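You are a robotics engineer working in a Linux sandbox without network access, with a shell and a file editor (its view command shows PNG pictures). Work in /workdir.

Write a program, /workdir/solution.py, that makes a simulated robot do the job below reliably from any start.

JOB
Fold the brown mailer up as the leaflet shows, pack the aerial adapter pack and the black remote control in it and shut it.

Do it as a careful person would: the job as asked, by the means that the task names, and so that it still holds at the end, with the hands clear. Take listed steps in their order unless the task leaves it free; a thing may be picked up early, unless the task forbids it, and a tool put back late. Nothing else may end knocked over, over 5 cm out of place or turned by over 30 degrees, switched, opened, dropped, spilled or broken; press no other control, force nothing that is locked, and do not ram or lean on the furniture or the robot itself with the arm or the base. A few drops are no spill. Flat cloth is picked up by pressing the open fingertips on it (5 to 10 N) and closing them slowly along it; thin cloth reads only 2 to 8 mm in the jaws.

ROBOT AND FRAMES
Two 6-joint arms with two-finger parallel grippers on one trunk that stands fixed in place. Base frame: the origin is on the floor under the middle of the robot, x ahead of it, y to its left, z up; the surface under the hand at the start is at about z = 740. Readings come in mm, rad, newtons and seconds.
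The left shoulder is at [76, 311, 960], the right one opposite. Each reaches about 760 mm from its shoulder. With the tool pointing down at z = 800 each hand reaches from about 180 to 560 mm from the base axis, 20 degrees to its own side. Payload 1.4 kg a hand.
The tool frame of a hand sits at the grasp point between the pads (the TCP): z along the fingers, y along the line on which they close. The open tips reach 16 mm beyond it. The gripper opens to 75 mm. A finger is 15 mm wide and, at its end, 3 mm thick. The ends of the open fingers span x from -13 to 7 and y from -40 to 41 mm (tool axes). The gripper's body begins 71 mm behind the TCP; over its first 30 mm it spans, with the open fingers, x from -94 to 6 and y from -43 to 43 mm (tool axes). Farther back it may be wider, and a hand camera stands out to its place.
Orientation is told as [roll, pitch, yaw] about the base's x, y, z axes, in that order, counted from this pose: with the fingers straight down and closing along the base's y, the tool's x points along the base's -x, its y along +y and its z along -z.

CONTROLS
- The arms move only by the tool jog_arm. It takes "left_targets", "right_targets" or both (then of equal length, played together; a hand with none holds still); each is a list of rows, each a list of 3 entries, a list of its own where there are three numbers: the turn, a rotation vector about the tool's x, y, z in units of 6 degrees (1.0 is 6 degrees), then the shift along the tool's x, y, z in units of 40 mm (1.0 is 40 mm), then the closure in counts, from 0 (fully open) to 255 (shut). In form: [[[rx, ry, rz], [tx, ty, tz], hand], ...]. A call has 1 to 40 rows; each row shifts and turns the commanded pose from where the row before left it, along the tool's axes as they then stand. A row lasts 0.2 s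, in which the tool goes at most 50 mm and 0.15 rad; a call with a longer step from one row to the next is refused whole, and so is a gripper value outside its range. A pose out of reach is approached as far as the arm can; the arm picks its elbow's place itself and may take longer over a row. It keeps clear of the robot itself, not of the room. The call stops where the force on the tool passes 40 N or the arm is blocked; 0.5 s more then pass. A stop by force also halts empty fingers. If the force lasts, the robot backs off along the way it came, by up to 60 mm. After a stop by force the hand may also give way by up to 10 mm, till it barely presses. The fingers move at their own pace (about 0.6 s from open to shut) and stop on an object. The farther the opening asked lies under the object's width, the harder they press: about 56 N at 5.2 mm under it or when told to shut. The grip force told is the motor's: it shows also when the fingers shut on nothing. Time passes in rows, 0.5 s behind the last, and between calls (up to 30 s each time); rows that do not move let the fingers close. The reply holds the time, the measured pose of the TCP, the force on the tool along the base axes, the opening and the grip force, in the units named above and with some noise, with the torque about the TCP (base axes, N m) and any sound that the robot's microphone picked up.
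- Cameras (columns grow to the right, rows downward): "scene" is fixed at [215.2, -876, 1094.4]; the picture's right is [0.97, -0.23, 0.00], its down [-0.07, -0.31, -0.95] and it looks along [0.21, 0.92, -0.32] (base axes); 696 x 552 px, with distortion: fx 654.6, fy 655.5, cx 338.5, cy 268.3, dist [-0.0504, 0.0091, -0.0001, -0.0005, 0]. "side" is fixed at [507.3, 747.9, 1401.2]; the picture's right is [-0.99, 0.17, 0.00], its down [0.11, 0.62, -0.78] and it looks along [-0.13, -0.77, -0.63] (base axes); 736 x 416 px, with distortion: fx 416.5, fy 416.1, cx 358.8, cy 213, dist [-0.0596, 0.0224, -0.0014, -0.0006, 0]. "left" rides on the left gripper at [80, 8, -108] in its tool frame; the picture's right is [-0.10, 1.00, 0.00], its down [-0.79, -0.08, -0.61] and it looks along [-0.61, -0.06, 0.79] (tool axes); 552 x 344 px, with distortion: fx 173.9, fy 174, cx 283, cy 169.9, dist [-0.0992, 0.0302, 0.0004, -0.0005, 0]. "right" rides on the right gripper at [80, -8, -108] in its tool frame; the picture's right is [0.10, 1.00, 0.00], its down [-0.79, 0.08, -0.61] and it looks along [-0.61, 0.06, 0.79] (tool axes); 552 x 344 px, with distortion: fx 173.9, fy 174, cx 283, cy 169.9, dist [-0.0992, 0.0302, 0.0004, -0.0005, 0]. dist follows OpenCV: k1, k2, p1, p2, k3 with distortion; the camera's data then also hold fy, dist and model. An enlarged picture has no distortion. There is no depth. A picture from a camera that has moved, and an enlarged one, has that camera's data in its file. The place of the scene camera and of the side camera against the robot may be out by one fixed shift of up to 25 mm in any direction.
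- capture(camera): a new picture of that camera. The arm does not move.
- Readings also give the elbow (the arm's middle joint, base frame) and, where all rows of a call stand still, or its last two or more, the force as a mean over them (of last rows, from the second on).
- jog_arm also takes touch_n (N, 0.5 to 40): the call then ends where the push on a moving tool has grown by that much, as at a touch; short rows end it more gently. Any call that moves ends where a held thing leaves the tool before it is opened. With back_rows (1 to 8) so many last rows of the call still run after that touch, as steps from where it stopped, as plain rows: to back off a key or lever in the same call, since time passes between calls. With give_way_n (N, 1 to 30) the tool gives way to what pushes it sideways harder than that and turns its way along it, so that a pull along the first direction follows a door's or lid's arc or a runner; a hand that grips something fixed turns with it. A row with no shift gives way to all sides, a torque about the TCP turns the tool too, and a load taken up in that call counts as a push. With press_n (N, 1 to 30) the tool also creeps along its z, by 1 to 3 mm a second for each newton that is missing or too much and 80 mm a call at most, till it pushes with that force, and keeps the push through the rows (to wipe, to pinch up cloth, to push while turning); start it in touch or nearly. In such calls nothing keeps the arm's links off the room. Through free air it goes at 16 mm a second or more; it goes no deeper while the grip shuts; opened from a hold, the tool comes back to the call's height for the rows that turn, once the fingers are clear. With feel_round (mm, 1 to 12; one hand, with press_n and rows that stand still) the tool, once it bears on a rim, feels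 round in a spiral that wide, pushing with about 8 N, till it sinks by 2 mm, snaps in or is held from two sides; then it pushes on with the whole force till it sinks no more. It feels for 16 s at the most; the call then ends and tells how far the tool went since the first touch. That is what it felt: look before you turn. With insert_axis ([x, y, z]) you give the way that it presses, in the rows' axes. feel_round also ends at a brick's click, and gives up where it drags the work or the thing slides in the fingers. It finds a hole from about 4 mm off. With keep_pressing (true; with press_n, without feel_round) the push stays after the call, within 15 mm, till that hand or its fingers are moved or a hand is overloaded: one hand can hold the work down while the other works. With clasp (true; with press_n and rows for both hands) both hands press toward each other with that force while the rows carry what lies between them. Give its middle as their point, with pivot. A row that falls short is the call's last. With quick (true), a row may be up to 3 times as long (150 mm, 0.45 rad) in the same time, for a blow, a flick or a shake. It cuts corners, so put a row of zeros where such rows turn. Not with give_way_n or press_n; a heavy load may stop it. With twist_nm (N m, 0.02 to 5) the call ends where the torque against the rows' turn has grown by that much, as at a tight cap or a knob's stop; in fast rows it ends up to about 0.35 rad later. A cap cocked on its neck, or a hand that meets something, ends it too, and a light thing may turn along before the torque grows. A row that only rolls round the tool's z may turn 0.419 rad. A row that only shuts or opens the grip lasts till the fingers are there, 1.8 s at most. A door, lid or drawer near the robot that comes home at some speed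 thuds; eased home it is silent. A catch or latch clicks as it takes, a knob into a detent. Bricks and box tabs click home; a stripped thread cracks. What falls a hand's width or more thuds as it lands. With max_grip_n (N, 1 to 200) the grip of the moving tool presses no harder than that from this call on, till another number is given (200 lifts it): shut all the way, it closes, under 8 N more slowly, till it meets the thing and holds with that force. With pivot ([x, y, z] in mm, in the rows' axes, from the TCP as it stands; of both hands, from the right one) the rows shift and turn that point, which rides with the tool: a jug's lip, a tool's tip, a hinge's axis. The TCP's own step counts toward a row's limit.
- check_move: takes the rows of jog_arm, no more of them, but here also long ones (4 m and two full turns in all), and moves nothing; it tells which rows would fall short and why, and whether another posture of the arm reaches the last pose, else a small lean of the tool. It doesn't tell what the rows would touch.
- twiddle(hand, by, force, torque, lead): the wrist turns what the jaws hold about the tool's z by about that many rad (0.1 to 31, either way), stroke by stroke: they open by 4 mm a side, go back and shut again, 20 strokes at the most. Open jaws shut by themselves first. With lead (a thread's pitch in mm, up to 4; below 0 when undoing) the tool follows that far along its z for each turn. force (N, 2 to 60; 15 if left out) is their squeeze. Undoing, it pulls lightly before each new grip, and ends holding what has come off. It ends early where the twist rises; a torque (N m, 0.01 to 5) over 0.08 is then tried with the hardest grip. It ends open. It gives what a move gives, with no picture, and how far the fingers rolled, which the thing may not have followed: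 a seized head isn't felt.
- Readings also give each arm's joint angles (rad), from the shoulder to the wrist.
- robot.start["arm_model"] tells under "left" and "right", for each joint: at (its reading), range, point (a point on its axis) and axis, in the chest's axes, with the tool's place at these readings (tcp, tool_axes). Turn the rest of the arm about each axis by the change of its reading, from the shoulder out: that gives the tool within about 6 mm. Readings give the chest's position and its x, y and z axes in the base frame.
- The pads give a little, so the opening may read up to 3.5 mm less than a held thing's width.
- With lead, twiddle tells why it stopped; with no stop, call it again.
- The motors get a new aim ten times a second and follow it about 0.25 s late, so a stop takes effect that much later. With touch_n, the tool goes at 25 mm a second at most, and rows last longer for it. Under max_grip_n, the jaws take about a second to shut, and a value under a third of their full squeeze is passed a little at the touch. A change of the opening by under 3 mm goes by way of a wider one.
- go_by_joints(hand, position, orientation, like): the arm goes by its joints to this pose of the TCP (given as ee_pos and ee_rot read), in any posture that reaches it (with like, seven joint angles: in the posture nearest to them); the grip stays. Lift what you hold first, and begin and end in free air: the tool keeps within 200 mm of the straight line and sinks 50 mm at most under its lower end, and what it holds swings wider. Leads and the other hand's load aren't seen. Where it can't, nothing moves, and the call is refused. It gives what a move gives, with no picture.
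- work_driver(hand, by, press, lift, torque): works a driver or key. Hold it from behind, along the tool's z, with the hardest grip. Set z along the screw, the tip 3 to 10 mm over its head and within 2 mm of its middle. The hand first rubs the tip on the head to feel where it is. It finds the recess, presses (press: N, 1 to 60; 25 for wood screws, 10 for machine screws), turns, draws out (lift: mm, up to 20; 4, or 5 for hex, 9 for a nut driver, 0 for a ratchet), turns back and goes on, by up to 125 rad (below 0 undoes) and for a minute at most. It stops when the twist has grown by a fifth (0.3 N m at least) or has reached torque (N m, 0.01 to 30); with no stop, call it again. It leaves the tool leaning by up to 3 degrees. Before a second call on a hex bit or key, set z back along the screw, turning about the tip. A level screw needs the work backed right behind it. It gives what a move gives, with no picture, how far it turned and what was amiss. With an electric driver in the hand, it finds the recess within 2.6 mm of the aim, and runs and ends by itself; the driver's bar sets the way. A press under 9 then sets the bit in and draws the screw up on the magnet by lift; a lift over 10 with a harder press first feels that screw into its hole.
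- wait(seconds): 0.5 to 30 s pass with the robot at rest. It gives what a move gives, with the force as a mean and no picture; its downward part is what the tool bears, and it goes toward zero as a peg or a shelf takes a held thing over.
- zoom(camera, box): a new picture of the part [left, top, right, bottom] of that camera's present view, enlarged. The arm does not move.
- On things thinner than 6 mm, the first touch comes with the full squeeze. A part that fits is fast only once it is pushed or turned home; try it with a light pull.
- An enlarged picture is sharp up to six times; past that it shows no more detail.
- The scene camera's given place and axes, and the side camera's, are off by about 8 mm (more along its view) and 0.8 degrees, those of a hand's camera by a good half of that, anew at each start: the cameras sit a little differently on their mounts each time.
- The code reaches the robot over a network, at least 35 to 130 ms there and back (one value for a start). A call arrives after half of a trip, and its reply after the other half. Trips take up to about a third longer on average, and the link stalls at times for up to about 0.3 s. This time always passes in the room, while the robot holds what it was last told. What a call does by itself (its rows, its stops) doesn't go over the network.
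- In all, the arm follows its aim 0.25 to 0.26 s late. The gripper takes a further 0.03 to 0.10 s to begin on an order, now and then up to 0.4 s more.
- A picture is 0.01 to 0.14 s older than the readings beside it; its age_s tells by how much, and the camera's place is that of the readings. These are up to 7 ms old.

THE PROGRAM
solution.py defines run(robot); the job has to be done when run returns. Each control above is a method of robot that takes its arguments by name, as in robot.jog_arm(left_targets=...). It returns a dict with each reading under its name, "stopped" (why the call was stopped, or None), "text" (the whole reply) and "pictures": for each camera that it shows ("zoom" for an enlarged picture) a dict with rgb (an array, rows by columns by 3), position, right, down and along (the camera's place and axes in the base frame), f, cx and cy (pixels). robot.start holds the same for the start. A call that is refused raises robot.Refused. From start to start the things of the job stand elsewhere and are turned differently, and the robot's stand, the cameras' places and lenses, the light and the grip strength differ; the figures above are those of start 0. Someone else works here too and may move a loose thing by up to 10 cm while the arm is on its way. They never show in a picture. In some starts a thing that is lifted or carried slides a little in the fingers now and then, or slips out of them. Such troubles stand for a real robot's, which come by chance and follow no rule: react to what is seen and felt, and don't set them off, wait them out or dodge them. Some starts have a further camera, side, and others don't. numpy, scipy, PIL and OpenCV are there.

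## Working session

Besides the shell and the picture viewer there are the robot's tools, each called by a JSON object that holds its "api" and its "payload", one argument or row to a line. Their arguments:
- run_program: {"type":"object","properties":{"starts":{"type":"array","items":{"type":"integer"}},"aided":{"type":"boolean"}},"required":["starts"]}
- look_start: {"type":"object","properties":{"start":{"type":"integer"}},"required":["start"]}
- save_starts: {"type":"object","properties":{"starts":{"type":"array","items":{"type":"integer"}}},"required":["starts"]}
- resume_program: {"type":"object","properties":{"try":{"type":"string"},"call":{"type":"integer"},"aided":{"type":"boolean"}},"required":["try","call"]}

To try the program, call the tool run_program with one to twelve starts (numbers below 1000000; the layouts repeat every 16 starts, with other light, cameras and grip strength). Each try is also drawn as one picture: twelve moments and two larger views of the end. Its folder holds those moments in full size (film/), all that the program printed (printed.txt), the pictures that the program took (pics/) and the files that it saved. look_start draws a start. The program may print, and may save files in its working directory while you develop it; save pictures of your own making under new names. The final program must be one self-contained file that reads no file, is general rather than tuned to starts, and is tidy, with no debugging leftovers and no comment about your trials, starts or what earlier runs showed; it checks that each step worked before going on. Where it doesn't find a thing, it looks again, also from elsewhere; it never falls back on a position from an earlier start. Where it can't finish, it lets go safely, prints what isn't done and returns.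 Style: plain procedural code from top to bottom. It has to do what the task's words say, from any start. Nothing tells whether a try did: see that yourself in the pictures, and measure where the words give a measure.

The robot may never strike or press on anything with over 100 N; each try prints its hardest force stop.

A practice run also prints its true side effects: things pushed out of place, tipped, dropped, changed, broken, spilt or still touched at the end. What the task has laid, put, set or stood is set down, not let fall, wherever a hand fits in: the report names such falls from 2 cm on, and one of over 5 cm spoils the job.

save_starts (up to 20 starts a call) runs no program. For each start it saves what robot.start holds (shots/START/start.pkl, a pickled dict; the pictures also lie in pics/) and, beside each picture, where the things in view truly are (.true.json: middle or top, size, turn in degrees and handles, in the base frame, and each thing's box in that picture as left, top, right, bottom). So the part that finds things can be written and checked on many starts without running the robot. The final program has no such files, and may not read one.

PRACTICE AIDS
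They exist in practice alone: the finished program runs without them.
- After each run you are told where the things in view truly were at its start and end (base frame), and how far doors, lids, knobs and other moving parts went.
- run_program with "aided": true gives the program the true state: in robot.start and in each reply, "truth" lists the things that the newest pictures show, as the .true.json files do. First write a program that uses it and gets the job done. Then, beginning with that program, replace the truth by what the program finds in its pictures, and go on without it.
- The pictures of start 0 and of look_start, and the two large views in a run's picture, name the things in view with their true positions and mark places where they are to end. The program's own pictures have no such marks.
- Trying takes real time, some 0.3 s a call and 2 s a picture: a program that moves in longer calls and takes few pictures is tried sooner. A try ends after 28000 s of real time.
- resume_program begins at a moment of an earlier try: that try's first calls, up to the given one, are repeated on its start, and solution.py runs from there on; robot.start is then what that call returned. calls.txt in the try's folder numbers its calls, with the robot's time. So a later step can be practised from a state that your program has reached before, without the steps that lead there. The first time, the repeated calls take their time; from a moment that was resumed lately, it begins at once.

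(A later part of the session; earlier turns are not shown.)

```bash
cd /workdir && cat src/c_vision.py src/d_steps.py
```

```text
# ---------------------------------------------------------------- seeing


def camera_pose(pic):
    R = np.array([pic["right"], pic["down"], pic["along"]], float).T
    return frame(Rotation.from_matrix(R).as_matrix(), pic["position"])


def project(pic, P):
    """Pixels of points given in the camera's own frame; nan for those that it cannot see."""
    z = np.where(P[..., 2] > 15, P[..., 2], np.nan)
    x, y = P[..., 0] / z, P[..., 1] / z
    if "dist" in pic:
        k1, k2, p1, p2, k3 = pic["dist"]
        r2 = x * x + y * y
        g = 1 + r2 * (k1 + r2 * (k2 + r2 * k3))
        x, y = x * g + 2 * p1 * x * y + p2 * (r2 + 2 * x * x), y * g + p1 * (r2 + 2 * y * y) + 2 * p2 * x * y
    return np.stack([pic["cx"] + pic["f"] * x, pic["cy"] + pic.get("fy", pic["f"]) * y], -1)


def rays(pic, px):
    """Directions, in the camera's frame, of pixels."""
    K = np.array([[pic["f"], 0, pic["cx"]], [0, pic.get("fy", pic["f"]), pic["cy"]], [0, 0, 1.0]])
    stop = (cv2.TERM_CRITERIA_COUNT, 30, 0)
    xy = cv2.undistortPointsIter(np.asarray(px, float).reshape(-1, 1, 2), K,
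                                 np.array(pic.get("dist", np.zeros(5)), float), None, None, stop)[:, 0]
    return np.c_[xy, np.ones(len(xy))]


def sample(image, px):
    px = np.nan_to_num(px, nan=-1e4).clip(-1e4, 1e4).astype(np.float32)
    flat = px.reshape(-1, 2)
    pad = np.zeros((-len(flat) % 1000, 2), np.float32)
    grid = np.vstack([flat, pad]).reshape(-1, 1000, 2)
    out = cv2.remap(image, grid, None, cv2.INTER_LINEAR, borderMode=cv2.BORDER_CONSTANT, borderValue=(np.nan,) * 4)
    return out.reshape((-1,) + image.shape[2:])[:len(flat)].reshape(px.shape[:-1] + image.shape[2:])


def outline_points(polygon, spacing):
    """Points along a polygon's sides, with the outward direction at each."""
    P = np.array(polygon, float)
    Q = np.roll(P, -1, 0)
    turn = np.sign(np.sum(P[:, 0] * Q[:, 1] - P[:, 1] * Q[:, 0]))
    points, normals = [], []
    for a, b in zip(P, Q):
        length = np.linalg.norm(b - a)
        n = int(round(length / spacing))
        for i in range(n):
            points.append(a + (b - a) * (i + 0.5) / n)
            normals.append(turn * vec(b[1] - a[1], a[0] - b[0]) / length)
    return np.array(points).reshape(-1, 2), np.array(normals).reshape(-1, 2)


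def in_polygon(polygon, P):
    A = np.array(polygon, float)
    B = np.roll(A, -1, 0)
    x, y = P[..., 0, None], P[..., 1, None]
    dy = np.where(B[:, 1] == A[:, 1], 1e-9, B[:, 1] - A[:, 1])
    crossing = ((A[:, 1] > y) != (B[:, 1] > y)) & (x < A[:, 0] + (y - A[:, 1]) * (B[:, 0] - A[:, 0]) / dy)
    return crossing.sum(-1) % 2 == 1


def on_blank(P):
    return np.any([in_polygon(p[3], P) for p in PANELS.values()], 0)


def blank_edges(spacing=4.0):
    points, normals = [], []
    for _, _, _, polygon in PANELS.values():
        p, n = outline_points(polygon, spacing)
        free = ~on_blank(p + 1.0 * n)
        points.append(p[free])
        normals.append(n[free])
    for slot in SLOTS:
        p, n = outline_points(slot, spacing)
        points.append(p)
        normals.append(-n)
    p, n = np.vstack(points), np.vstack(normals)
    return np.c_[p, np.full(len(p), CARD)], np.c_[n, np.zeros(len(n))]


BLANK_EDGE, BLANK_NORMAL = blank_edges()


def hand_hulls(opening):
    """The gripper as convex pieces, in its tool frame."""
    hulls = [[(x, y, z) for x in (-94, 6) for y in (-43, 43) for z in (-92, -69)],
             [(-44 + 33 * np.cos(a), 33 * np.sin(a), z) for a in np.arange(0, 6.2, 0.5) for z in (-92, -200)]]
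    for s in (1, -1):
        hulls.append([(x, s * (opening / 2 + y), z) for z, fin, thick in ((16, -6, 3), (-54, -86, 24), (-71, -90, 24))
                      for x in (fin, 7) for y in (-0.5, thick)])
    return [np.array(h, float) for h in hulls]


def hidden_by_hands(pic):
    mask = np.zeros(pic["rgb"].shape[:2], np.uint8)
    view = inv(pic["pose"])
    for hand, (T, opening) in pic["hands"].items():
        hulls = hand_hulls(opening)
        if hand != pic["hand"]:
            hulls.append(np.array([(x, y, z) for x in (-14, 106) for y in (-24, 24) for z in (-138, -102)], float))
        for hull in hulls:
            edges = np.linspace(hull[:, None], hull[None], 5).reshape(-1, 3)
            P = apply(view @ T, edges)
            P = P[(P[:, 2] > 16) & (np.hypot(P[:, 0], P[:, 1]) < 2.6 * P[:, 2])]
            if len(P) > 2:
                cv2.fillConvexPoly(mask, cv2.convexHull(np.round(project(pic, P)).astype(np.int32)), 1)
    size = 7 if S["sightings"] else 25
    return cv2.dilate(mask, np.ones((size, size), np.uint8)) > 0


def camera_at(pic, e):
    return true_pose(pic["hand"], pic["q"], e) @ twist(e[6:12]) @ pic["mount"]


def prepare(pic, hand=None):
    pic = dict(pic, hand=hand, hands={h: (where(h), S["last"][h + "_width"]) for h in HANDS})
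    if hand:
        pic["q"] = read_joints(S["last"], hand)
        pic["mount"] = inv(forward(S["chain"][hand], pic["q"])[0]) @ camera_pose(pic)
    pic["pose"] = camera_at(pic, S["error"][hand]) if hand else camera_pose(pic)
    rgb = cv2.GaussianBlur(pic["rgb"].astype(np.float32), (0, 0), 0.6)
    hidden = hidden_by_hands(pic)
    warmth = np.log((rgb[..., 0] + 4) / (rgb[..., 2] + 4))
    grey = (np.abs(warmth - 0.03) < 0.17) & (rgb[..., 1] > 70) & ~hidden
    level = np.median(warmth[grey]) if grey.sum() > 2000 else 0.03
    pic["warmth"] = np.where(hidden, np.nan, warmth - level).astype(np.float32)
    pic["brown"] = np.where(hidden, np.nan, rgb[..., 0] - np.exp(level) * rgb[..., 2]).astype(np.float32)
    pic["light"] = np.where(hidden, np.nan, rgb.mean(-1)).astype(np.float32)
    return pic


def look(hand):
    return prepare(S["robot"].capture(camera=hand)["pictures"][hand], hand)


MAP_STEP = 4.0
MAP = np.stack(np.meshgrid(np.arange(40, 860, MAP_STEP), np.arange(-700, 700, MAP_STEP), indexing="ij"), -1)


def from_above(pic, image, height, grid=MAP):
    """A picture's image laid out on a grid at this height over the table; nan where it is not seen."""
    P = apply(inv(pic["pose"]), np.dstack([grid, np.full(grid.shape[:2], TABLE + height)]))
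    P[np.hypot(P[..., 0], P[..., 1]) > 2.4 * P[..., 2]] = np.nan
    return sample(image, project(pic, P))


def flat_at(x, y, yaw):
    return frame(rot_z(yaw), (x, y, TABLE))


def square(half, step):
    return np.stack(np.meshgrid(*2 * [np.arange(-half, half + 1) * step], indexing="ij"), -1)


def mean_vote(votes):
    votes = np.array(votes)
    return (np.nansum(votes, 0) / np.maximum(1, np.isfinite(votes).sum(0))).astype(np.float32)


def best_match(vote, grid, shape, yaws):
    """Where on the grid, and turned by which of the yaws, the shape agrees best with the votes; and how well."""
    half = len(shape) // 2
    padded, best = np.pad(vote, half), (None, -9.0)
    for yaw in yaws:
        turned = cv2.warpAffine(shape, cv2.getRotationMatrix2D((half, half), float(yaw), 1), shape.shape)
        score = cv2.matchTemplate(padded, turned, cv2.TM_CCORR) / np.abs(shape).sum()
        i = np.unravel_index(score.argmax(), score.shape)
        if score[i] > best[1]:
            best = (flat_at(*grid[i], yaw), score[i])
    return best


def card_likeness(pic):
    return (np.clip((pic["warmth"] - 0.21) / 0.1, -1, 1) * np.clip(pic["light"] / 30 - 0.3, 0, 1)).astype(np.float32)


def spot_blank(pics):
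    """The place of the flat blank, to a centimetre or two, and how well it matches there (0 to 1)."""
    shape = on_blank(square(80, MAP_STEP)).astype(np.float32)
    shape = 2 * shape - cv2.dilate(shape, np.ones((13, 13), np.uint8))
    return best_match(mean_vote([from_above(pic, card_likeness(pic), CARD) for pic in pics]), MAP, shape, range(-180, 180, 3))


THINGS = {"aerial adapter pack": (80, 45, 20), "black remote control": (92, 40, 18)}


def table_level(pic):
    """How bright the bare table is in this picture."""
    light, warmth = from_above(pic, pic["light"], 0), from_above(pic, pic["warmth"], 0)
    bare = (np.abs(warmth) < 0.08) & (np.abs(MAP[..., 0] - 430) < 150) & (np.abs(MAP[..., 1]) < 480)
    return np.median(light[bare]) if bare.sum() > 200 else np.nanmedian(pic["light"])


def thing_votes(pic, name, grid, floor):
    """Above 0 where the picture shows the thing's colours: black, or white and blue."""
    light, black = pic["light"] / table_level(pic), "black" in name
    if black:
        like = np.minimum((0.56 - light) / 0.1, (0.25 - pic["warmth"]) / 0.08)
    else:
        like = np.maximum(np.minimum((light - 1.17) / 0.08, (0.17 - pic["warmth"]) / 0.05), (-0.4 - pic["warmth"]) / 0.15)
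    vote = from_above(pic, np.clip(like, -1, 1).astype(np.float32), floor + THINGS[name][2] * (0.5 if black else 0.9), grid)
    size = int(12 / (grid[1, 0, 0] - grid[0, 0, 0])) | 1
    filled = cv2.morphologyEx(np.nan_to_num(vote, nan=-1), cv2.MORPH_CLOSE, np.ones((size, size), np.uint8))
    return np.where(np.isfinite(vote), filled, np.nan)


def spot_thing(pics, name, near=None, floor=0):
    """The thing's place, with its length along the first axis; None if it is not seen on the table, or near `near`."""
    length, width, _ = THINGS[name]

    def match(grid, yaws):
        step = grid[1, 0, 0] - grid[0, 0, 0]
        outside = (np.abs(square(int(70 / step), step)) - (length / 2, width / 2)).max(-1)
        inner, rim = np.clip(0.5 - outside / step, 0, 1), np.clip(0.5 - (outside - 14) / step, 0, 1)
        vote = mean_vote([thing_votes(pic, name, grid, floor) for pic in pics])
        vote[(grid[..., 0] < 150) | (grid[..., 0] > 700) | (np.abs(grid[..., 1]) > 640)] = -1
        return best_match(vote, grid, (2 * inner - rim).astype(np.float32), yaws)
    T = match(MAP if near is None else square(45, 4.0) + near[:2, 3], range(0, 180, 10))[0]
    T, score = match(square(75, 1.0) + T[:2, 3], yaw_of(T) + np.arange(-14, 15, 2)); S["dbg"] = score
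    return T if score > 0.5 else None


def find_edges(pic, px, across, reach):
    """How far along `across` the nearest step from card to not card lies from each pixel; nan if none."""
    s = np.arange(-reach - 1, reach + 1.01, 0.25)
    profile = sample(pic["brown"], px[:, None] + s[None, :, None] * across[:, None])
    step = np.nan_to_num(profile[:, :-8] - profile[:, 8:])
    s = s[4:-4]
    k = (step * np.exp(-0.5 * (s / reach) ** 2)).argmax(1)
    found = (step[np.arange(len(k)), k] > 9) & (k > 0) & (k < len(s) - 1)
    return np.where(found, s[k], np.nan)


def edge_pixels(pic, view, points, normals, along):
    """The pixels of edge points, and the picture's direction across the edge, away from the card."""
    P = apply(view, points)
    P[np.hypot(P[:, 0], P[:, 1]) > 2.4 * P[:, 2]] = np.nan
    px = project(pic, P)
    t = project(pic, apply(view, points + 0.5 * along)) - px
    outward = project(pic, apply(view, points + 0.5 * normals)) - px
    across = np.c_[t[:, 1], -t[:, 0]] / (np.linalg.norm(t, axis=1)[:, None] + 1e-9)
    return px, across * np.sign((across * outward).sum(1))[:, None]


def fit_camera(pic, B, reaches=(24, 24, 16, 16, 12, 8, 5, 3, 3, 2)):
    """The camera's pose in the frame of the flat blank, its covariance, and the share of edges that fit."""
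    C = inv(B) @ pic["pose"]
    scale = vec(1, 1, 1, 0.004, 0.004, 0.004)
    along = np.cross((0, 0, 1.0), BLANK_NORMAL)
    for reach in reaches:
        px, across = edge_pixels(pic, inv(C), BLANK_EDGE, BLANK_NORMAL, along)
        seen = np.isfinite(sample(pic["brown"], px))
        miss = find_edges(pic, px, across, reach)
        ok = np.isfinite(miss)
        if ok.sum() < 40:
            return C, None, 0.0
        J = np.array([((project(pic, apply(inv(C @ twist(d)), BLANK_EDGE[ok])) - px[ok]) * across[ok]).sum(1)
                      for d in np.diag(0.1 * scale)]).T / 0.1
        J, miss, x = np.nan_to_num(J), miss[ok], np.zeros(6)
        for _ in range(6):
            weight = 1 / (1 + ((miss - J @ x) / max(0.5, reach / 5)) ** 2)
            H = J.T @ (J * weight[:, None]) + 0.02 * np.eye(6)
            x = np.linalg.solve(H, J.T @ (weight * miss))
        C = C @ twist(x * scale)
    return C, 4 * np.linalg.inv(H) * np.outer(scale, scale), (np.abs(miss) < 1).sum() / seen.sum()


def sight_blank(pics):
    """Adds these pictures of the flat blank, which lies at the newest of S["places"], to what is known of the arms."""
    count = 0
    for pic in pics:
        pic["pose"] = camera_at(pic, S["error"][pic["hand"]])
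        C, cov, share = fit_camera(pic, flat_at(*S["places"][-1]))
        pic["dbg"] = (C, share)
        if share > 0.5:
            cov = cov + np.diag(np.r_[3 * [0.6], 3 * [0.004]] ** 2)
            keep = {k: pic[k] for k in ("hand", "q", "mount")}
            S["sightings"].append((keep, len(S["places"]) - 1, C, np.linalg.inv(np.linalg.cholesky(cov))))
            count += 1
    if count:
        adjust()
    return count


ERROR_MEAN = np.r_[np.radians([0, -0.5, 0.8]), np.zeros(12)]
ERROR_SD = np.r_[np.radians([0.6, 0.3, 0.5, 3.0, 2.0, 3.0]), 6, 6, 6, np.radians([0.4, 0.4, 0.3]), 4, 4, 4]


def slope(f, x, step):
    y = f(x)
    return y, np.array([f(x + d) - y for d in np.diag(step)]).T / step


def adjust():
    """Fits the errors of both arms and the blank's places to all sightings."""
    x = np.r_[S["error"]["left"], S["error"]["right"], np.ravel(S["places"])]
    step = np.r_[ERROR_SD, 1, 1, 1] * 1e-3
    for _ in range(3):
        H, g = 1e-4 * np.eye(len(x)), np.zeros(len(x))
        terms = []
        for i, hand in enumerate(HANDS):
            def prior(e):
                off = true_pose(hand, S["usual"][hand], e) - forward(S["chain"][hand], S["usual"][hand])[0]
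                return (np.r_[e[:12], off[:3, 3]] - ERROR_MEAN) / ERROR_SD
            own = np.arange(15) + 15 * i
            terms.append((own, *slope(prior, x[own], step[:15]), 1.0))
        for pic, place, C, whiten in S["sightings"]:
            def miss(e):
                D = inv(flat_at(*e[15:]) @ C) @ camera_at(pic, e)
                return whiten @ np.r_[D[:3, 3], cv2.Rodrigues(D[:3, :3])[0][:, 0]]
            own = np.r_[np.arange(15) + 15 * HANDS.index(pic["hand"]), np.arange(3) + 30 + 3 * place]
            r, J = slope(miss, x[own], step)
            terms.append((own, r, J, (1 + r @ r / 20) ** -0.5))
        for own, r, J, weight in terms:
            H[np.ix_(own, own)] += weight * J.T @ J
            g[own] += weight * J.T @ r
        x = x - np.linalg.solve(H, g)
    S["error"] = {hand: x[15 * i:15 * i + 15] for i, hand in enumerate(HANDS)}
    S["places"] = list(x[30:].reshape(-1, 3))
    S["box"] = flat_at(*S["places"][-1])
    S["dbg"] = np.array([t[1] for t in terms[2:]])


PLAIN = {"f": 100.0, "cx": 220.0, "cy": 140.0}
PLAIN_RAYS = np.dstack([*np.meshgrid((np.arange(440) - 220) / 100, (np.arange(280) - 140) / 100), np.ones((280, 440))])
PANEL_EDGES = {name: outline_points(panel[3], 4.0) for name, panel in PANELS.items()}


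def silhouette(view, frames):
    """The mailer as the camera PLAIN would see it."""
    mask = np.zeros(PLAIN_RAYS.shape[:2], np.uint8)
    for name, T in frames.items():
        polygon = np.array(PANELS[name][3])
        P = apply(view @ T, np.c_[polygon, np.full(len(polygon), CARD / 2)])
        if P[:, 2].min() < 20:
            P = np.linspace(P, np.roll(P, -1, 0), 30, axis=1).reshape(-1, 3)
            P = P[P[:, 2] >= 20]
        if len(P) > 2:
            cv2.fillPoly(mask, [np.round(8 * project(PLAIN, P)).astype(np.int32)], 1, shift=3)
    return mask


def card_votes(pic):
    """For each pixel of PLAIN: above 0 where the picture shows card, below where it does not."""
    if "votes" not in pic:
        votes = np.nan_to_num(sample(card_likeness(pic), project(pic, 100 * PLAIN_RAYS)))
        pic["votes"] = (votes / np.linalg.norm(PLAIN_RAYS, axis=-1) ** 3).astype(np.float32)
    return pic["votes"]


def overlap(pics, B, angles):
    frames = panel_frames(angles)
    return sum(float((card_votes(pic) * silhouette(inv(pic["pose"]) @ B, frames)).sum()) for pic in pics)


def search_mailer(pics, B, angles, ranges):
    """Moves the mailer and turns the creases in `ranges` till it covers the card in the pictures best."""
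    angles = dict(angles)
    best = overlap(pics, B, angles)
    for size in (16, 8, 4):
        for name, (low, high) in ranges.items():
            tried = np.arange(low, high + 1, 8.0) if size == 16 else np.clip(angles.get(name, 0) + vec(-size, size) / 2, low, high)
            for angle in tried:
                score = overlap(pics, B, {**angles, name: angle})
                if score > best + 2:
                    best, angles[name] = score, angle
        for _ in range(8):
            shifts = [B @ frame(rot_z(s * d[2] * size / 3), s * size * vec(*d[:2], 0)) for d in np.eye(3) for s in (1, -1)]
            scores = [overlap(pics, C, angles) for C in shifts]
            if max(scores) < best + 2:
                break
            best, B = max(scores), shifts[int(np.argmax(scores))]
    return B, angles


def outline_seen(pic, view, frames):
    """For each panel, the points of its edge that border on something else than card in this picture."""
    mask = silhouette(view, frames).astype(np.float32)
    out = {}
    for name, (points, normals) in PANEL_EDGES.items():
        V = view @ frames[name]
        face = CARD * (inv(V)[2, 3] > CARD / 2)
        points, normals = np.c_[points, np.full(len(points), face)], np.c_[normals, np.zeros(len(points))]
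        along = np.cross((0, 0, 1.0), normals)
        plain, across = edge_pixels(PLAIN, V, points, normals, along)
        free = sample(mask, plain + 2.5 * across) < 0.2
        px, across = edge_pixels(pic, V, points, normals, along)
        free &= np.isfinite(sample(pic["brown"], px))
        if free.any():
            out[name] = (points[free], px[free], across[free])
    return out


def fit_mailer(pics, B, angles, free, reaches=(10, 8, 5, 3, 3, 2)):
    """Fits the mailer's place and the creases named in `free` to its outline. Also tells the share that fits."""
    sd = np.r_[20, 20, 8, np.full(len(free), 10.0), np.tile(np.r_[3 * [0.6], 3 * [0.004]], len(pics))]
    n = 3 + len(free)

    def state(x):
        x = x * sd
        now = {**angles, **{name: angles.get(name, 0.0) + d for name, d in zip(free, x[3:n])}}
        return B @ frame(rot_z(x[2]), (*x[:2], 0)), now, [pic["pose"] @ twist(d) for pic, d in zip(pics, x[n:].reshape(-1, 6))]

    x, share = np.zeros(len(sd)), 0.0
    for reach in reaches:
        placed, now, cameras = state(x)
        frames = panel_frames(now)
        edges = [(i, name, *edge) for i, pic in enumerate(pics)
                 for name, edge in outline_seen(pic, inv(cameras[i]) @ placed, frames).items()]
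        if not edges:
            break
        miss = np.concatenate([find_edges(pics[i], px, across, reach) for i, _, _, px, across in edges])

        def shifts(y):
            placed, now, cameras = state(y)
            frames, views = panel_frames(now), [inv(C) @ placed for C in cameras]
            return np.concatenate([((project(pics[i], apply(views[i] @ frames[name], points)) - px) * across).sum(1)
                                   for i, name, points, px, across in edges])
        ok = np.isfinite(miss)
        share = np.mean(np.abs(np.nan_to_num(miss, nan=9)) < 1.3)
        J, miss, d = np.nan_to_num(slope(shifts, x, np.full(len(x), 1e-3))[1][ok]), miss[ok], np.zeros(len(x))
        for _ in range(6):
            weight = 0.3 / (1 + ((miss - J @ d) / max(0.6, reach / 5)) ** 2)
            H = J.T @ (J * weight[:, None]) + np.eye(len(x))
            d = np.linalg.solve(H, J.T @ (weight * miss) - x)
        x = x + d
    return (*state(x)[:2], share)

# ---------------------------------------------------------------- finding and placing the blank

SURVEY = [(300, 330, 970, 0), (400, 170, 970, 0), (410, 135, 940, 90)]
GAUGING = [(330, 150, 820, 90), (380, 130, 810, 0, 60), (400, 110, 800, 0, 25, 0), (380, 110, 800, 90, 45)]


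def must(why):
    if why:
        raise Trouble(f"a move was cut short: {why}")


def both_look(*pose):
    must(move({hand: [own_side(hand, *pose)] for hand in HANDS}, opening={hand: 75 for hand in HANDS}, rest=1))
    return [look(hand) for hand in HANDS]


def find_blank(pics):
    B, match = spot_blank(pics)
    S["places"].append(vec(*B[:2, 3], yaw_of(B)))
    if match < 0.35 or not sight_blank(pics):
        raise Trouble("the flat mailer was not found")


def survey():
    pics = [pic for pose in SURVEY for pic in both_look(*pose)]
    find_blank(pics)
    for pose in GAUGING:
        sight_blank(both_look(*pose))
    for pic in pics:
        pic["pose"] = camera_at(pic, S["error"][pic["hand"]])
    return pics


def leaflet_foot(pics):
    """How far ahead the leaflet's stand begins."""
    white = np.max([from_above(pic, pic["light"], 0) > 1.18 * table_level(pic) for pic in pics], 0)
    white &= (MAP[..., 0] > 540) & (np.abs(MAP[..., 1]) < 200)
    white = cv2.morphologyEx(white.astype(np.uint8), cv2.MORPH_OPEN, np.ones((2, 5), np.uint8))
    parts = cv2.connectedComponentsWithStats(white)[2][1:]
    feet = [MAP[top, 0, 0] for _, top, width, height, _ in parts if max(width, height) * MAP_STEP > 120]
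    return min(feet, default=600.0)


def drag_path(A, B, far):
    """Places for the blank from A to B on which it stays short of x = far."""
    far = max(far, apply(A, BLANK_EDGE)[:, 0].max())
    path = []
    for t in np.linspace(0, 1, 25):
        T = blend(A @ frame(p=(0, 45, 0)), B @ frame(p=(0, 45, 0)), t) @ frame(p=(0, -45, 0))
        T[0, 3] -= max(0, apply(T, BLANK_EDGE)[:, 0].max() - far)
        path.append(T)
    return path


def drag_grips(path, far):
    """Two points of the blank, as far apart as can be, that the hands can follow along the path."""
    grid = np.stack(np.meshgrid(np.arange(-210, 211, 15.0), np.arange(-105, 271, 15.0)), -1).reshape(-1, 2)
    ring = 16 * np.array([(np.cos(a), np.sin(a)) for a in np.arange(8) * np.pi / 4])
    grid = grid[on_blank(grid[:, None] + ring).all(1)]
    grid = np.c_[grid, np.zeros(len(grid))]
    tracks = np.array([apply(T, grid) for T in path])
    good = {}
    for hand in HANDS:
        reach = np.hypot(tracks[..., 0] - 76, tracks[..., 1] - 311 * SIDE[hand])
        good[hand] = np.flatnonzero(((tracks[..., 0] > 285) & (reach > 230) & (reach < 450) & (tracks[..., 0] < far - 70)).all(0))
    if not len(good["left"]) or not len(good["right"]):
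        return None
    y = tracks[..., 1]
    apart = (y[:, good["left"], None] - y[:, None, good["right"]]).min(0)
    i, j = np.unravel_index(apart.argmax(), apart.shape)
    return {"left": grid[good["left"][i]], "right": grid[good["right"][j]]} if apart[i, j] > 125 else None


def drag_blank(goal, far):
    """Slides the flat blank to its working place under the fingertips of both hands."""
    for _ in range(6):
        d, a = gap(S["box"], goal)
        if d < 18 and a < 0.12:
            return
        path, grips = drag_path(S["box"], goal, far), None
        while len(path) > 2 and not (grips := drag_grips(path, far)):
            path = path[:-2]
        if not grips:
            break

        def tips(T, height, hand):
            x, y, z = apply(T, grips[hand])
            return own_side(hand, x, SIDE[hand] * y, z + height, 0, 20) @ frame(p=(0, 0, -16))
        must(move({hand: [tips(path[0], 50, hand)] for hand in HANDS}, opening={hand: 0 for hand in HANDS}))
        must(move({hand: [tips(path[0], 12, hand), tips(path[0], -12, hand)] + [tips(T, -12, hand) for T in path[::2]]
                   + [tips(path[-1], 40, hand)] for hand in HANDS}, mm=15))
        pics = both_look(350, 140, 900, 0)
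        B = search_mailer(pics, path[-1], {}, {})[0]
        S["places"].append(vec(*B[:2, 3], yaw_of(B)))
        if not sight_blank(pics):
            find_blank(pics + both_look(*SURVEY[0]))
        note("dragged", path[-1])
    raise Trouble("the flat mailer could not be slid into place")
```

```bash
cd /workdir && cat src/e_fold.py src/f_pack.py src/g_shut.py
```

```text
# ---------------------------------------------------------------- folding
# Places and directions are in the mailer's frame here, mirrored in u while S["flip"] is -1.


def tip(p, yaw, lean, toward, opening=0, pitch=0):
    """The tool's pose with its fingertips at p; with an opening, the one that lies away from `toward`.
    A pitch turns it about the line of the jaws, so that the fin rises."""
    if S["flip"] < 0:
        p, yaw, toward = (-p[0], p[1], p[2]), 180 - yaw, 180 - toward
    R = tool((0, 0, 0), yaw, lean, toward)[:3, :3] @ rot((0, -np.radians(pitch), 0))
    return S["box"] @ frame(R, p - R @ vec(0, -np.sign(R[:, 1] @ rot_z(toward)[:, 0]) * opening / 2, 16))


def pushing(hand, T, force):
    return pressing(hand, T, S["box"][:3, :3] @ (vec(S["flip"], 1, 1) * force))


def pinned(hand, u, v, yaw, lean, toward, force=(0, 0, -9)):
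    """The poses by which a shut hand comes down on the card and holds it."""
    T = tip((u, v, CARD + 2), yaw, lean, toward)
    return [frame(p=(0, 0, 25)) @ T, T, pushing(hand, T, force)]


def on_flap(hinge, out, r, angle, off=0.0):
    """The point r from a crease, `off` behind the flap that lay toward `out` and is turned up by `angle`."""
    a, d = np.radians(angle), rot_z(out)[:, 0]
    return vec(*hinge, CARD / 2) + d * (r * np.cos(a) + off * np.sin(a)) + vec(0, 0, r * np.sin(a) - off * np.cos(a))


def edge_lift(hand, panel, spot, out, yaw, angle, push, bend, follow=1.0, pitch=0):
    """The poses by which a finger's pad takes a flat panel up by its edge, which faces `out` at `spot`, and those
    by which it lets go. It pushes against the edge with `push` N; `bend` N across the panel make its crease give."""
    n = rot_z(out)[:, 0]

    def turned(a):
        return turn_about(vec(*PANELS[panel][1], CARD / 2), vec(*PANELS[panel][2], 0), np.radians(a))

    def at(a, off, up=0.0):
        return tip(apply(turned(a), vec(*spot, CARD / 2 + up) + off * n), yaw, 5 - a * follow, out + 180, 62, pitch)

    def bearing(a, inward, up):
        return pushing(hand, at(a, -1), turned(a)[:3, :3] @ (vec(0, 0, up) - inward * n))
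    path = [at(0, 14, 18), at(0, 12, -8), at(0, -10, -8), bearing(0, push / 2, -6), bearing(0, push, -6)]
    path += [bearing(angle * t, push, min(bend + 2, 20 * t)) for t in (0.03, 0.08, 0.15, 0.25, 0.4, 0.6, 0.8, 1.0)]
    return path, [at(angle - 3, 8), at(angle - 8, 25)]


def bend_wall(hand, s, u, first):
    """Pushes the back wall (s = 1) or the front wall (s = -1) over so far that it springs back to upright."""
    def push(a, newtons):
        r, lean = np.interp(a, (60, 130), (46, 51)), np.interp(a, (20, 60, 90, 135, 175), (62, 72, 68, 50, 36))
        along = on_flap((0, 0), 90 * s, 0, np.interp(a, (100, 130, 155), (100, 150, 176)), -newtons) - (0, 0, CARD / 2)
        return pushing(hand, tip(on_flap((u, 56.5 * s), 90 * s, r, a, 4), 0, lean, -90 * s), along)
    path = [push(a, np.interp(a, (128, 146, 168), (3.5, 14, 26))) for a in np.linspace(first, 168, 14)]
    must(move({hand: path}, mm=12, rest=15)); note("over")
    must(move({hand: [push(a, 0) for a in range(150, 69, -16)] + [tip((u, 135 * s, 60), 0, 60, -90 * s)]}, mm=18))


def fold_back_wall(folder, holder):
    lift, leave = edge_lift(folder, "lid", (-98, 216.3), 110, 20, 29, 11, 2)
    hold = pinned(holder, -52, 95, 0, 48, 90, (-1, 3, -24))
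    must(move({holder: [frame(p=(0, 0, 30)) @ hold[0]], folder: [frame(p=(0, 0, 30)) @ lift[0]]}, opening={holder: 0, folder: 62}))
    must(move({holder: hold}, mm=20))
    must(move({folder: lift[:5]}, mm=10)); note("push")
    must(move({folder: lift[5:]}, mm=8)); note("up")
    must(move({folder: leave + [tip((-60, 310, 90), 0, 10, -90)]}, mm=25))
    away, hold = hold[1::-1], pinned(holder, -15, -26, 0, 58, 90, (0, 1, -22))
    must(move({holder: away + hold, folder: [tip((0, 320, 70), 0, 30, -90), tip((0, 320, 40), 0, 55, -90), tip((0, 305, 10), 0, 55, -90)]},
              mm=20, opening={folder: 0}))
    note("held")
    under = [(272, 10, 55), (252, 36, 72), (212, 74, 82), (172, 60, 82), (152, 48, 82), (140, 68, 80), (120, 88, 80), (100, 60, 78)]
    must(move({folder: [tip((0, v, w), 0, lean, -90) for v, w, lean in under]}, mm=15)); note("under")
    bend_wall(folder, 1, 0, 60)
    must(move({holder: hold[1::-1] + [tip((0, -100, 80), 0, 50, 90)]}, mm=25))
    note("back")
    S["angles"].update({"back": 84, "back ear+": -35, "back ear-": -35})


def fold_front_wall(folder, holder):
    def tilting(a, v=70):
        return tip(apply(turn_about(vec(0, 56.5, 0), vec(-1, 0, 0), np.radians(a)), (0, v, 205)), 0, 35, 0)
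    over = [tip((0, 200, 150), 0, 30, -90)] + [tip((0, v, w), 0, 35, 0) for v, w in ((160, 250), (20, 250), (20, 205))]
    must(move({holder: over, folder: [tip((35, -170, 60), 0, 55, 90)]}, opening={holder: 0, folder: 0})); note("over")
    must(move({holder: [tilting(a) for a in (0, 12, 24)]}, mm=12)); note("tilt")
    must(move({folder: [tip((35, -150, 14), 0, 60, 90), tip((35, -100, 12), 0, 60, 90)]}, mm=15))
    must(move({holder: [tilting(12), tilting(0), tilting(0, 10)]}, mm=15)); relocate()
    hold = pinned(holder, -50, 22, -10, 16, 30, (0, -1, -25))
    must(move({holder: [frame(p=(0, 0, 60)) @ hold[0]] + hold}, mm=15)); note("held")
    bend_wall(folder, -1, 35, 25)
    note("front")
    S["angles"].update({"front": 85, "front ear+": -25, "front ear-": -25})
    over = [tip((-40, 5, 90), 0, 15, 0)] + [tip((0, v, w), 0, 35, 0) for v, w in ((-5, 190), (0, 260), (180, 260))]
    must(move({holder: hold[1::-1] + over + [own_side(holder, 330, 300, 960)], folder: [tip((35, -170, 70), 0, 55, 90)]}, mm=30))
    note("away")


def carry(hand, goal, fin):
    """Slides the mailer to `goal` by its front wall."""
    grip = tip((0, -56.5, 33), fin, 0, 0)
    must(move({hand: [tip((0, -110, 110), fin, 0, 0), tip((0, -56.5, 85), fin, 0, 0)]}, opening={hand: 55})); note("above")
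    must(move({hand: [grip]}, mm=20))
    must(move({hand: [grip]}, opening={hand: 0})); note("pinch")
    held = inv(S["box"]) @ where(hand)
    path = [frame(p=(0, 0, 2)) @ blend(S["box"], goal, t) @ inv(S["box"]) @ grip for t in np.linspace(0, 1, 6)]
    must(move({hand: path}, mm=20, rad=0.07))
    B = where(hand) @ inv(held)
    S["box"] = flat_at(*B[:2, 3], yaw_of(B)); note("carried")
    must(move({hand: [path[-1]]}, opening={hand: 45}))
    must(move({hand: [tip((0, -56.5, 85), fin, 0, 0)]}, mm=25)); note("up")


def turn_lid_away(hand, x):
    s = S["flip"]
    carry(hand, flat_at(x, -50 * s, -90 + 35 * s), 0)
    must(move({hand: [own_side(hand, 300, 210, 860, yaw) for yaw in (-40, 40, 120)]})); note("rolled")
    carry(hand, flat_at(x, 0, -90), 180)
    must(move({hand: [own_side(hand, 310, 150, 860, 90), own_side(hand, 340, 220, 880)]}))
    note("turned")


def wall_grip(tilt=0, shift=(0, 0, 0)):
    """The holder's pose on the front wall, with the folder's side of the mailer tilted up."""
    return tip(apply(turn_about(vec(-93, 0, 0), vec(0, -1, 0), np.radians(tilt)), vec(-54, -56.5, 41) + shift), 0, 38 + tilt, 0)


def hold_front(holder, folder):
    """The holder pinches the front wall and presses the mailer down by it."""
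    path = [wall_grip(0, (-70, -35, 95)), wall_grip(0, (-12, -20, 55)), wall_grip(0, (-3, -20, 10)), wall_grip()]
    must(move({holder: path[:2], folder: [tip((210, 0, 120), 60, 40, 180)]}, opening={holder: 55, folder: 0}))
    must(move({holder: path[2:]}, mm=18))
    jaws(holder, 0)
    must(move({holder: [pushing(holder, wall_grip(), (0, 0, -16))]}, mm=15)); note("held")


def let_go(holder):
    must(move({holder: [wall_grip()]}, mm=15))
    jaws(holder, 40)
    must(move({holder: [wall_grip(0, (-12, 0, 55)), wall_grip(0, (-140, 0, 95))]}, mm=25)); note("let go")


def fold_ears(folder):
    """Folds both ears on the folder's side in, nearly flat against their walls. The back ear is pushed low down
    at first: a higher push would turn its wall instead."""
    def back(e, r=38, off=7):
        u, v = rot_z(-e)[:2, :2] @ (r, off)
        w, yaw, lean, toward = (np.interp(e, (40, 100, 165), x) for x in ((11, 24, 28), (88, 40, 20), (58, 46, 46), (180, 158, 132)))
        return tip((90 + u, 56.5 + v, w), yaw, lean, toward)

    def front(e, r=38, off=7):
        u, v = rot_z(-e)[:2, :2] @ (r, off)
        return tip((90 + u, -56.5 - v, 28), 20, 45, np.interp(e, (0, 90, 165), (170, 183, 202)))
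    up = frame(p=(0, 0, 25))
    for at in (back, front):
        must(move({folder: [up @ at(-10, 95, 20), up @ at(-40, 60, 20), at(-40, 50, 18)]}, mm=30))
        must(move({folder: [at(e) for e in range(-40, 211, 25)]}, mm=14, rest=4)); note("flat")
        must(move({folder: [at(e) for e in (170, 140, 110)] + [at(100, 40, 25), up @ at(100, 50, 70)]}, mm=18)); note("ear")
        S["angles"][at.__name__ + " ear" + "+-"[S["flip"] < 0]] = 90
    must(move({folder: [tip((200, -20, 110), 60, 40, 180)]}, mm=25))


def roll_side(folder, holder):
    """Stands a side wall up and rolls its inner half over the ears till its tabs sit in the floor's slots."""
    def at(u, w, lean, opening=0, v=-30, pitch=10):
        return tip((u, v, w), 90, lean, 180, opening, pitch)
    behind = [tip(p, 90, 67, 180) for p in ((190, 50, 50), (160, 92, 32), (76, 92, 32), (76, 64, 35), (76, 82, 35), (165, 82, 35))]
    must(move({folder: behind[:3]}, mm=30))
    must(move({folder: [behind[3], pushing(folder, behind[3], (0, -3, 0))]}, mm=12, rest=2)); note("upright")
    must(move({folder: behind[4:] + [at(255, 50, 55, v=0), at(255, 25, 55)]}, mm=30))
    must(move({holder: [wall_grip(), wall_grip(9, (0, 0, 4))]}, mm=15, rad=0.05)); note("tilted")
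    must(move({folder: [at(250, 10, 58), at(185, 10, 58)]}, mm=20)); note("under")
    must(move({holder: [wall_grip(), pushing(holder, wall_grip(), (0, 0, -16))]}, mm=15, rad=0.05)); note("down")
    arc = [at(93.3 + 78 * np.cos(a), 1.5 + 78 * np.sin(a), 60, 0, 35 * a - 37, 19 * a + 6) for a in np.radians(np.arange(12, 93, 10))]
    must(move({folder: arc}, mm=12)); note("stands")
    must(move({folder: [at(130, 22, 60, 75, 20, 38)]}, mm=12, opening={folder: 75}))
    roll = ((94, 24, 60, 75), (94, 22, 45, 70), (94, 21, 32, 58), (94, 20, 18, 44), (94, 20, 6, 32), (93, 22, 0, 22), (93, 22, 0, 22))
    path = [pushing(folder, at(*r, 22, 42), (0, 0, -f)) for r, f in zip(roll, (0, 2, 4, 4, 4, 2, 0))]
    must(move({folder: path}, mm=12, rad=0.09, opening={folder: [r[3] for r in roll]})); note("rolled")
    must(move({holder: [wall_grip()]}, mm=15))
    S["clicks"] = 0
    palm = at(90, 12, 0, 0, 25, 47)
    for _ in range(3):
        for _ in range(3):
            width = jaws(folder, 5, 1)
            if width < 10.5:
                break
        note("squeezed")
        jaws(folder, 14, 1)
        jaws(folder, width + 0.5, 3); note("gripped")
        must(move({folder: [pressing(folder, palm, (0, 0, -f), (6, 0, -71)) for f in (0, 10, 20, 28)]}, mm=6, rest=4)); note("palm")
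        must(move({folder: [palm]}, mm=15))
        if S["clicks"] >= 2:
            break
        jaws(folder, 22, 1)
        must(move({folder: [path[-1]]}, mm=12))
    jaws(folder, 30, 1)
    must(move({folder: [at(90, 90, 0, 0, 15, 40), at(200, 120, 25)]}, mm=25)); note("seated")
    S["angles"].update({n + "+-"[S["flip"] < 0]: 90 for n in ("outer", "top", "inner")})

# ---------------------------------------------------------------- packing


def thing_grip(place, fin, floor=TABLE):
    """The tool's pose across a thing whose middle is at `place` and whose length lies along `fin`."""
    R = rot_z(fin) @ DOWN @ rot((0, -np.radians(33), 0))
    return frame(R, vec(*place, floor + 6) - 4 * rot_z(fin)[:, 0] - R @ vec(0, 0, 16))


def raised(T, mm):
    return frame(p=(0, 0, mm)) @ T


def pick(hand, place, along):
    fin = wrap(2 * (along + 45 * SIDE[hand])) / 2 - 45 * SIDE[hand]
    take = thing_grip(place, fin)
    must(move({hand: [raised(take, 110), raised(take, 40)]}, opening={hand: 75}))
    must(move({hand: [take]}, mm=15))
    width = jaws(hand, 0, 7, max_grip_n=30); note("taken")
    must(move({hand: [raised(take, 100)]}, mm=25))
    return width


def pack(hand, width, u):
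    put = thing_grip(apply(S["box"], (u, 3, 0))[:2], yaw_of(S["box"]) + 90, TABLE + CARD)
    front = frame(p=S["box"][:3, :3] @ (0, -50, 90)) @ put
    must(move({hand: [frame(p=(0, 150 * SIDE[hand], 0)) @ front, front, raised(put, 80)]}, mm=30)); note("carried")
    must(move({hand: [raised(put, 30), put]}, mm=12)); note("set")
    jaws(hand, width + 9, 3, max_grip_n=200)
    must(move({hand: [raised(put, 30), raised(put, 50) @ frame(p=(0, 0, -50)), frame(p=(0, 150 * SIDE[hand], 0)) @ front]}, mm=20)); note("released")

# ---------------------------------------------------------------- shutting

LID_HINGE = (56.5, 64.4)
LID_LENGTH = 109.6


def on_tuck(u, lid, tuck, r, off):
    """The point r from the tuck flap's crease and `off` outside it."""
    a, b = np.radians((lid, lid + tuck))
    crease = LID_HINGE + LID_LENGTH * vec(-np.sin(a), np.cos(a))
    return vec(u, *(crease + r * vec(-np.sin(b), np.cos(b)) + off * vec(np.cos(b), np.sin(b))))


def pitched(T, point, angle):
    """The pose T turned toward the front wall, about a line along u through a point of the mailer's frame."""
    return S["box"] @ turn_about(vec(*point), vec(1, 0, 0), np.radians(angle)) @ inv(S["box"]) @ T


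def wing_grip(u=50, v=0, w=137, lid=0):
    """The hand's pose at the lid's side edge, with the middle of its fingertips v behind the lid's plane."""
    return pitched(tip((u, LID_HINGE[0] + v, w), 0, 55, 180), (0, *LID_HINGE), lid)


def hold_lid(hand):
    """Pinches the lid over its flat wing."""
    must(move({hand: [wing_grip(215, -10, 160), wing_grip(160, -8, 125), wing_grip(57, -6, 125)]}, opening={hand: 60}, mm=25))
    jaws(hand, 0, 4)
    must(move({hand: [wing_grip(57, 0, 125)]}, mm=10)); note("lid held")


def fold_wing(hand):
    """Turns the wing in by a pinch, then squeezes it flat against the lid and keeps hold of both."""
    def turned(a, back=0):
        u, v = rot_z(-a)[:2, 0] * 26
        return tip((82 + u, LID_HINGE[0] + v, 122), 180 - a, 48, 180 - a) @ frame(p=(0, 0, -back))
    must(move({hand: [tip((200, 20, 170), 120, 45, 180), turned(0, 70), turned(0)]}, opening={hand: 55}, mm=25))
    jaws(hand, 0, 4); note("wing pinched")
    must(move({hand: [turned(a) for a in range(0, 126, 25)]}, rest=2)); note("wing turned")
    must(move({hand: [turned(a) for a in (100, 75)]}))
    jaws(hand, 40)
    around = [turned(75, 70), tip((190, 0, 170), 90, 45, 170), tip((190, 40, 150), 20, 50, 180), wing_grip(150, 5)]
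    must(move({hand: around}, opening={hand: [40, 40, 70, 70]}, mm=30)); note("wing free")
    must(move({hand: [wing_grip(82, 3), wing_grip(45, 3)]}, mm=12)); note("swept")
    jaws(hand, 0, 6)
    must(move({hand: [wing_grip()]}, mm=12)); note("squeezed")


def leave_wing(hand):
    """Opens away from the lid, so that the wing springs free, and draws out sideways."""
    path = [wing_grip(), wing_grip(58, -27), wing_grip(150, -27), wing_grip(190, -15, 150)]
    must(move({hand: path}, mm=14, opening={hand: [0, 70, 70, 70]})); note("left wing")


def tuck_in(folder, holder):
    """One hand leads the lid down; the other creases the tuck flap and keeps it in till it is behind the front wall."""
    def led(lid, u=50, v=-2, w=135):
        S["flip"] = -1
        T = wing_grip(u, v, w, lid)
        S["flip"] = 1
        return T

    def given(lid):
        """How far the holder, and the mailer with it, stands off its place."""
        du, dv, dw = S["box"][:3, :3].T @ (fingertip(holder) - apply(led(lid), (0, 0, 16)))
        return frame(p=S["box"][:3, :3] @ (0, dv + dw * min(np.tan(np.radians(lid)), 1), 0))

    def at(lid, tuck, r, off=2):
        p = on_tuck(5, lid, tuck, r, off)
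        return pitched(tip(p, 180, 25, 180), p, np.clip(lid + tuck - 135, 0, 28))

    def push(was, lid, tuck, aim, r, newtons):
        T = given(was) @ at(lid, aim, r)
        force = S["box"][:3, :3] @ rot((np.radians(lid + min(tuck + 6, 108)), 0, 0)) @ (0, -newtons, 0)
        braced = pressing(holder, led(lid), -0.6 * force, apply(inv(led(lid)) @ T, (0, 0, 16)))
        must(move({folder: [pressing(folder, T, force)], holder: [pressing(holder, braced, (0, 0, -4))]}, mm=8, rad=0.08))
        _, v, w = apply(inv(given(lid) @ S["box"]), fingertip(folder)) - on_tuck(0, lid, 0, 0, 0)
        tuck = np.degrees(np.arctan2(-v, w)) % 360 - lid; note(f"lid {lid} tuck {tuck:.0f} r {np.hypot(v, w):.0f} {newtons:.1f}")
        return tuck
    S["box"] = flat_at(450, 25, -90)
    must(move({holder: [pressing(holder, led(a), (0, 0, -4)) for a in np.linspace(8, 46, 5)]}, mm=8, rad=0.08)); note("leaned")
    over = [tip((200, -20, 170), yaw, 45, 180) for yaw in (0, 90, 180)] + [tip((120, -45, 200), 180, 30, 180)]
    must(move({folder: over + [given(46) @ at(46, 0, 38, 25)]}, opening={folder: 0})); note("above tuck")
    tuck, newtons = 0, 5
    for _ in range(16):
        aim = min(tuck + 12, 120)
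        tuck = push(46, 46, tuck, aim, 38, newtons)
        if tuck > 112:
            break
        newtons = min(newtons + np.clip((aim - tuck) / 8, -0.7, 1), 8)
    snap(r=150, c=(0, 0, 90))
    for was, lid, r in ((46, 53, 38), (53, 60, 36), (60, 66, 32), (66, 70, 28)):
        push(was, lid, 108, 120, r, newtons + 0.5)
    snap(r=150, c=(0, 0, 90))
    off = [given(70) @ T for T in (at(66, 105, 26), at(66, 85, 24, 6), at(62, 60, 30, 18))]
    must(move({folder: off, holder: [pressing(holder, led(71), (0, 0, -6))]}, mm=10)); note("off tuck")
    top = given(70) @ tip(on_tuck(10, 70, 180, 24, -2), 180, 25, 180)
    must(move({folder: [raised(top, 25), top, pushing(folder, top, (0, 0, -7))]}, mm=12)); note("on top")
    jaws(holder, S["last"][holder + "_width"] + 5); note("opened")
    must(move({holder: [led(69, 100, 3, 145), led(66, 170, 20, 170)]}, mm=10)); note("out")


def press_lid(hand):
    """Presses the lid down till it lies level with the walls."""
    u, v, w = apply(inv(S["box"]), fingertip(hand))
    for newtons in (3, 4.5, 6, 8, 10):
        must(move({hand: [pushing(hand, tip((u, v - 4, 66), 180, 25, 180), (0, 0, -newtons))]}, mm=6)); note(f"pressed {newtons}")
        if fingertip(hand)[2] < TABLE + 66:
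            break
    must(move({hand: [raised(where(hand), 90)]}, mm=12)); note("shut")
```

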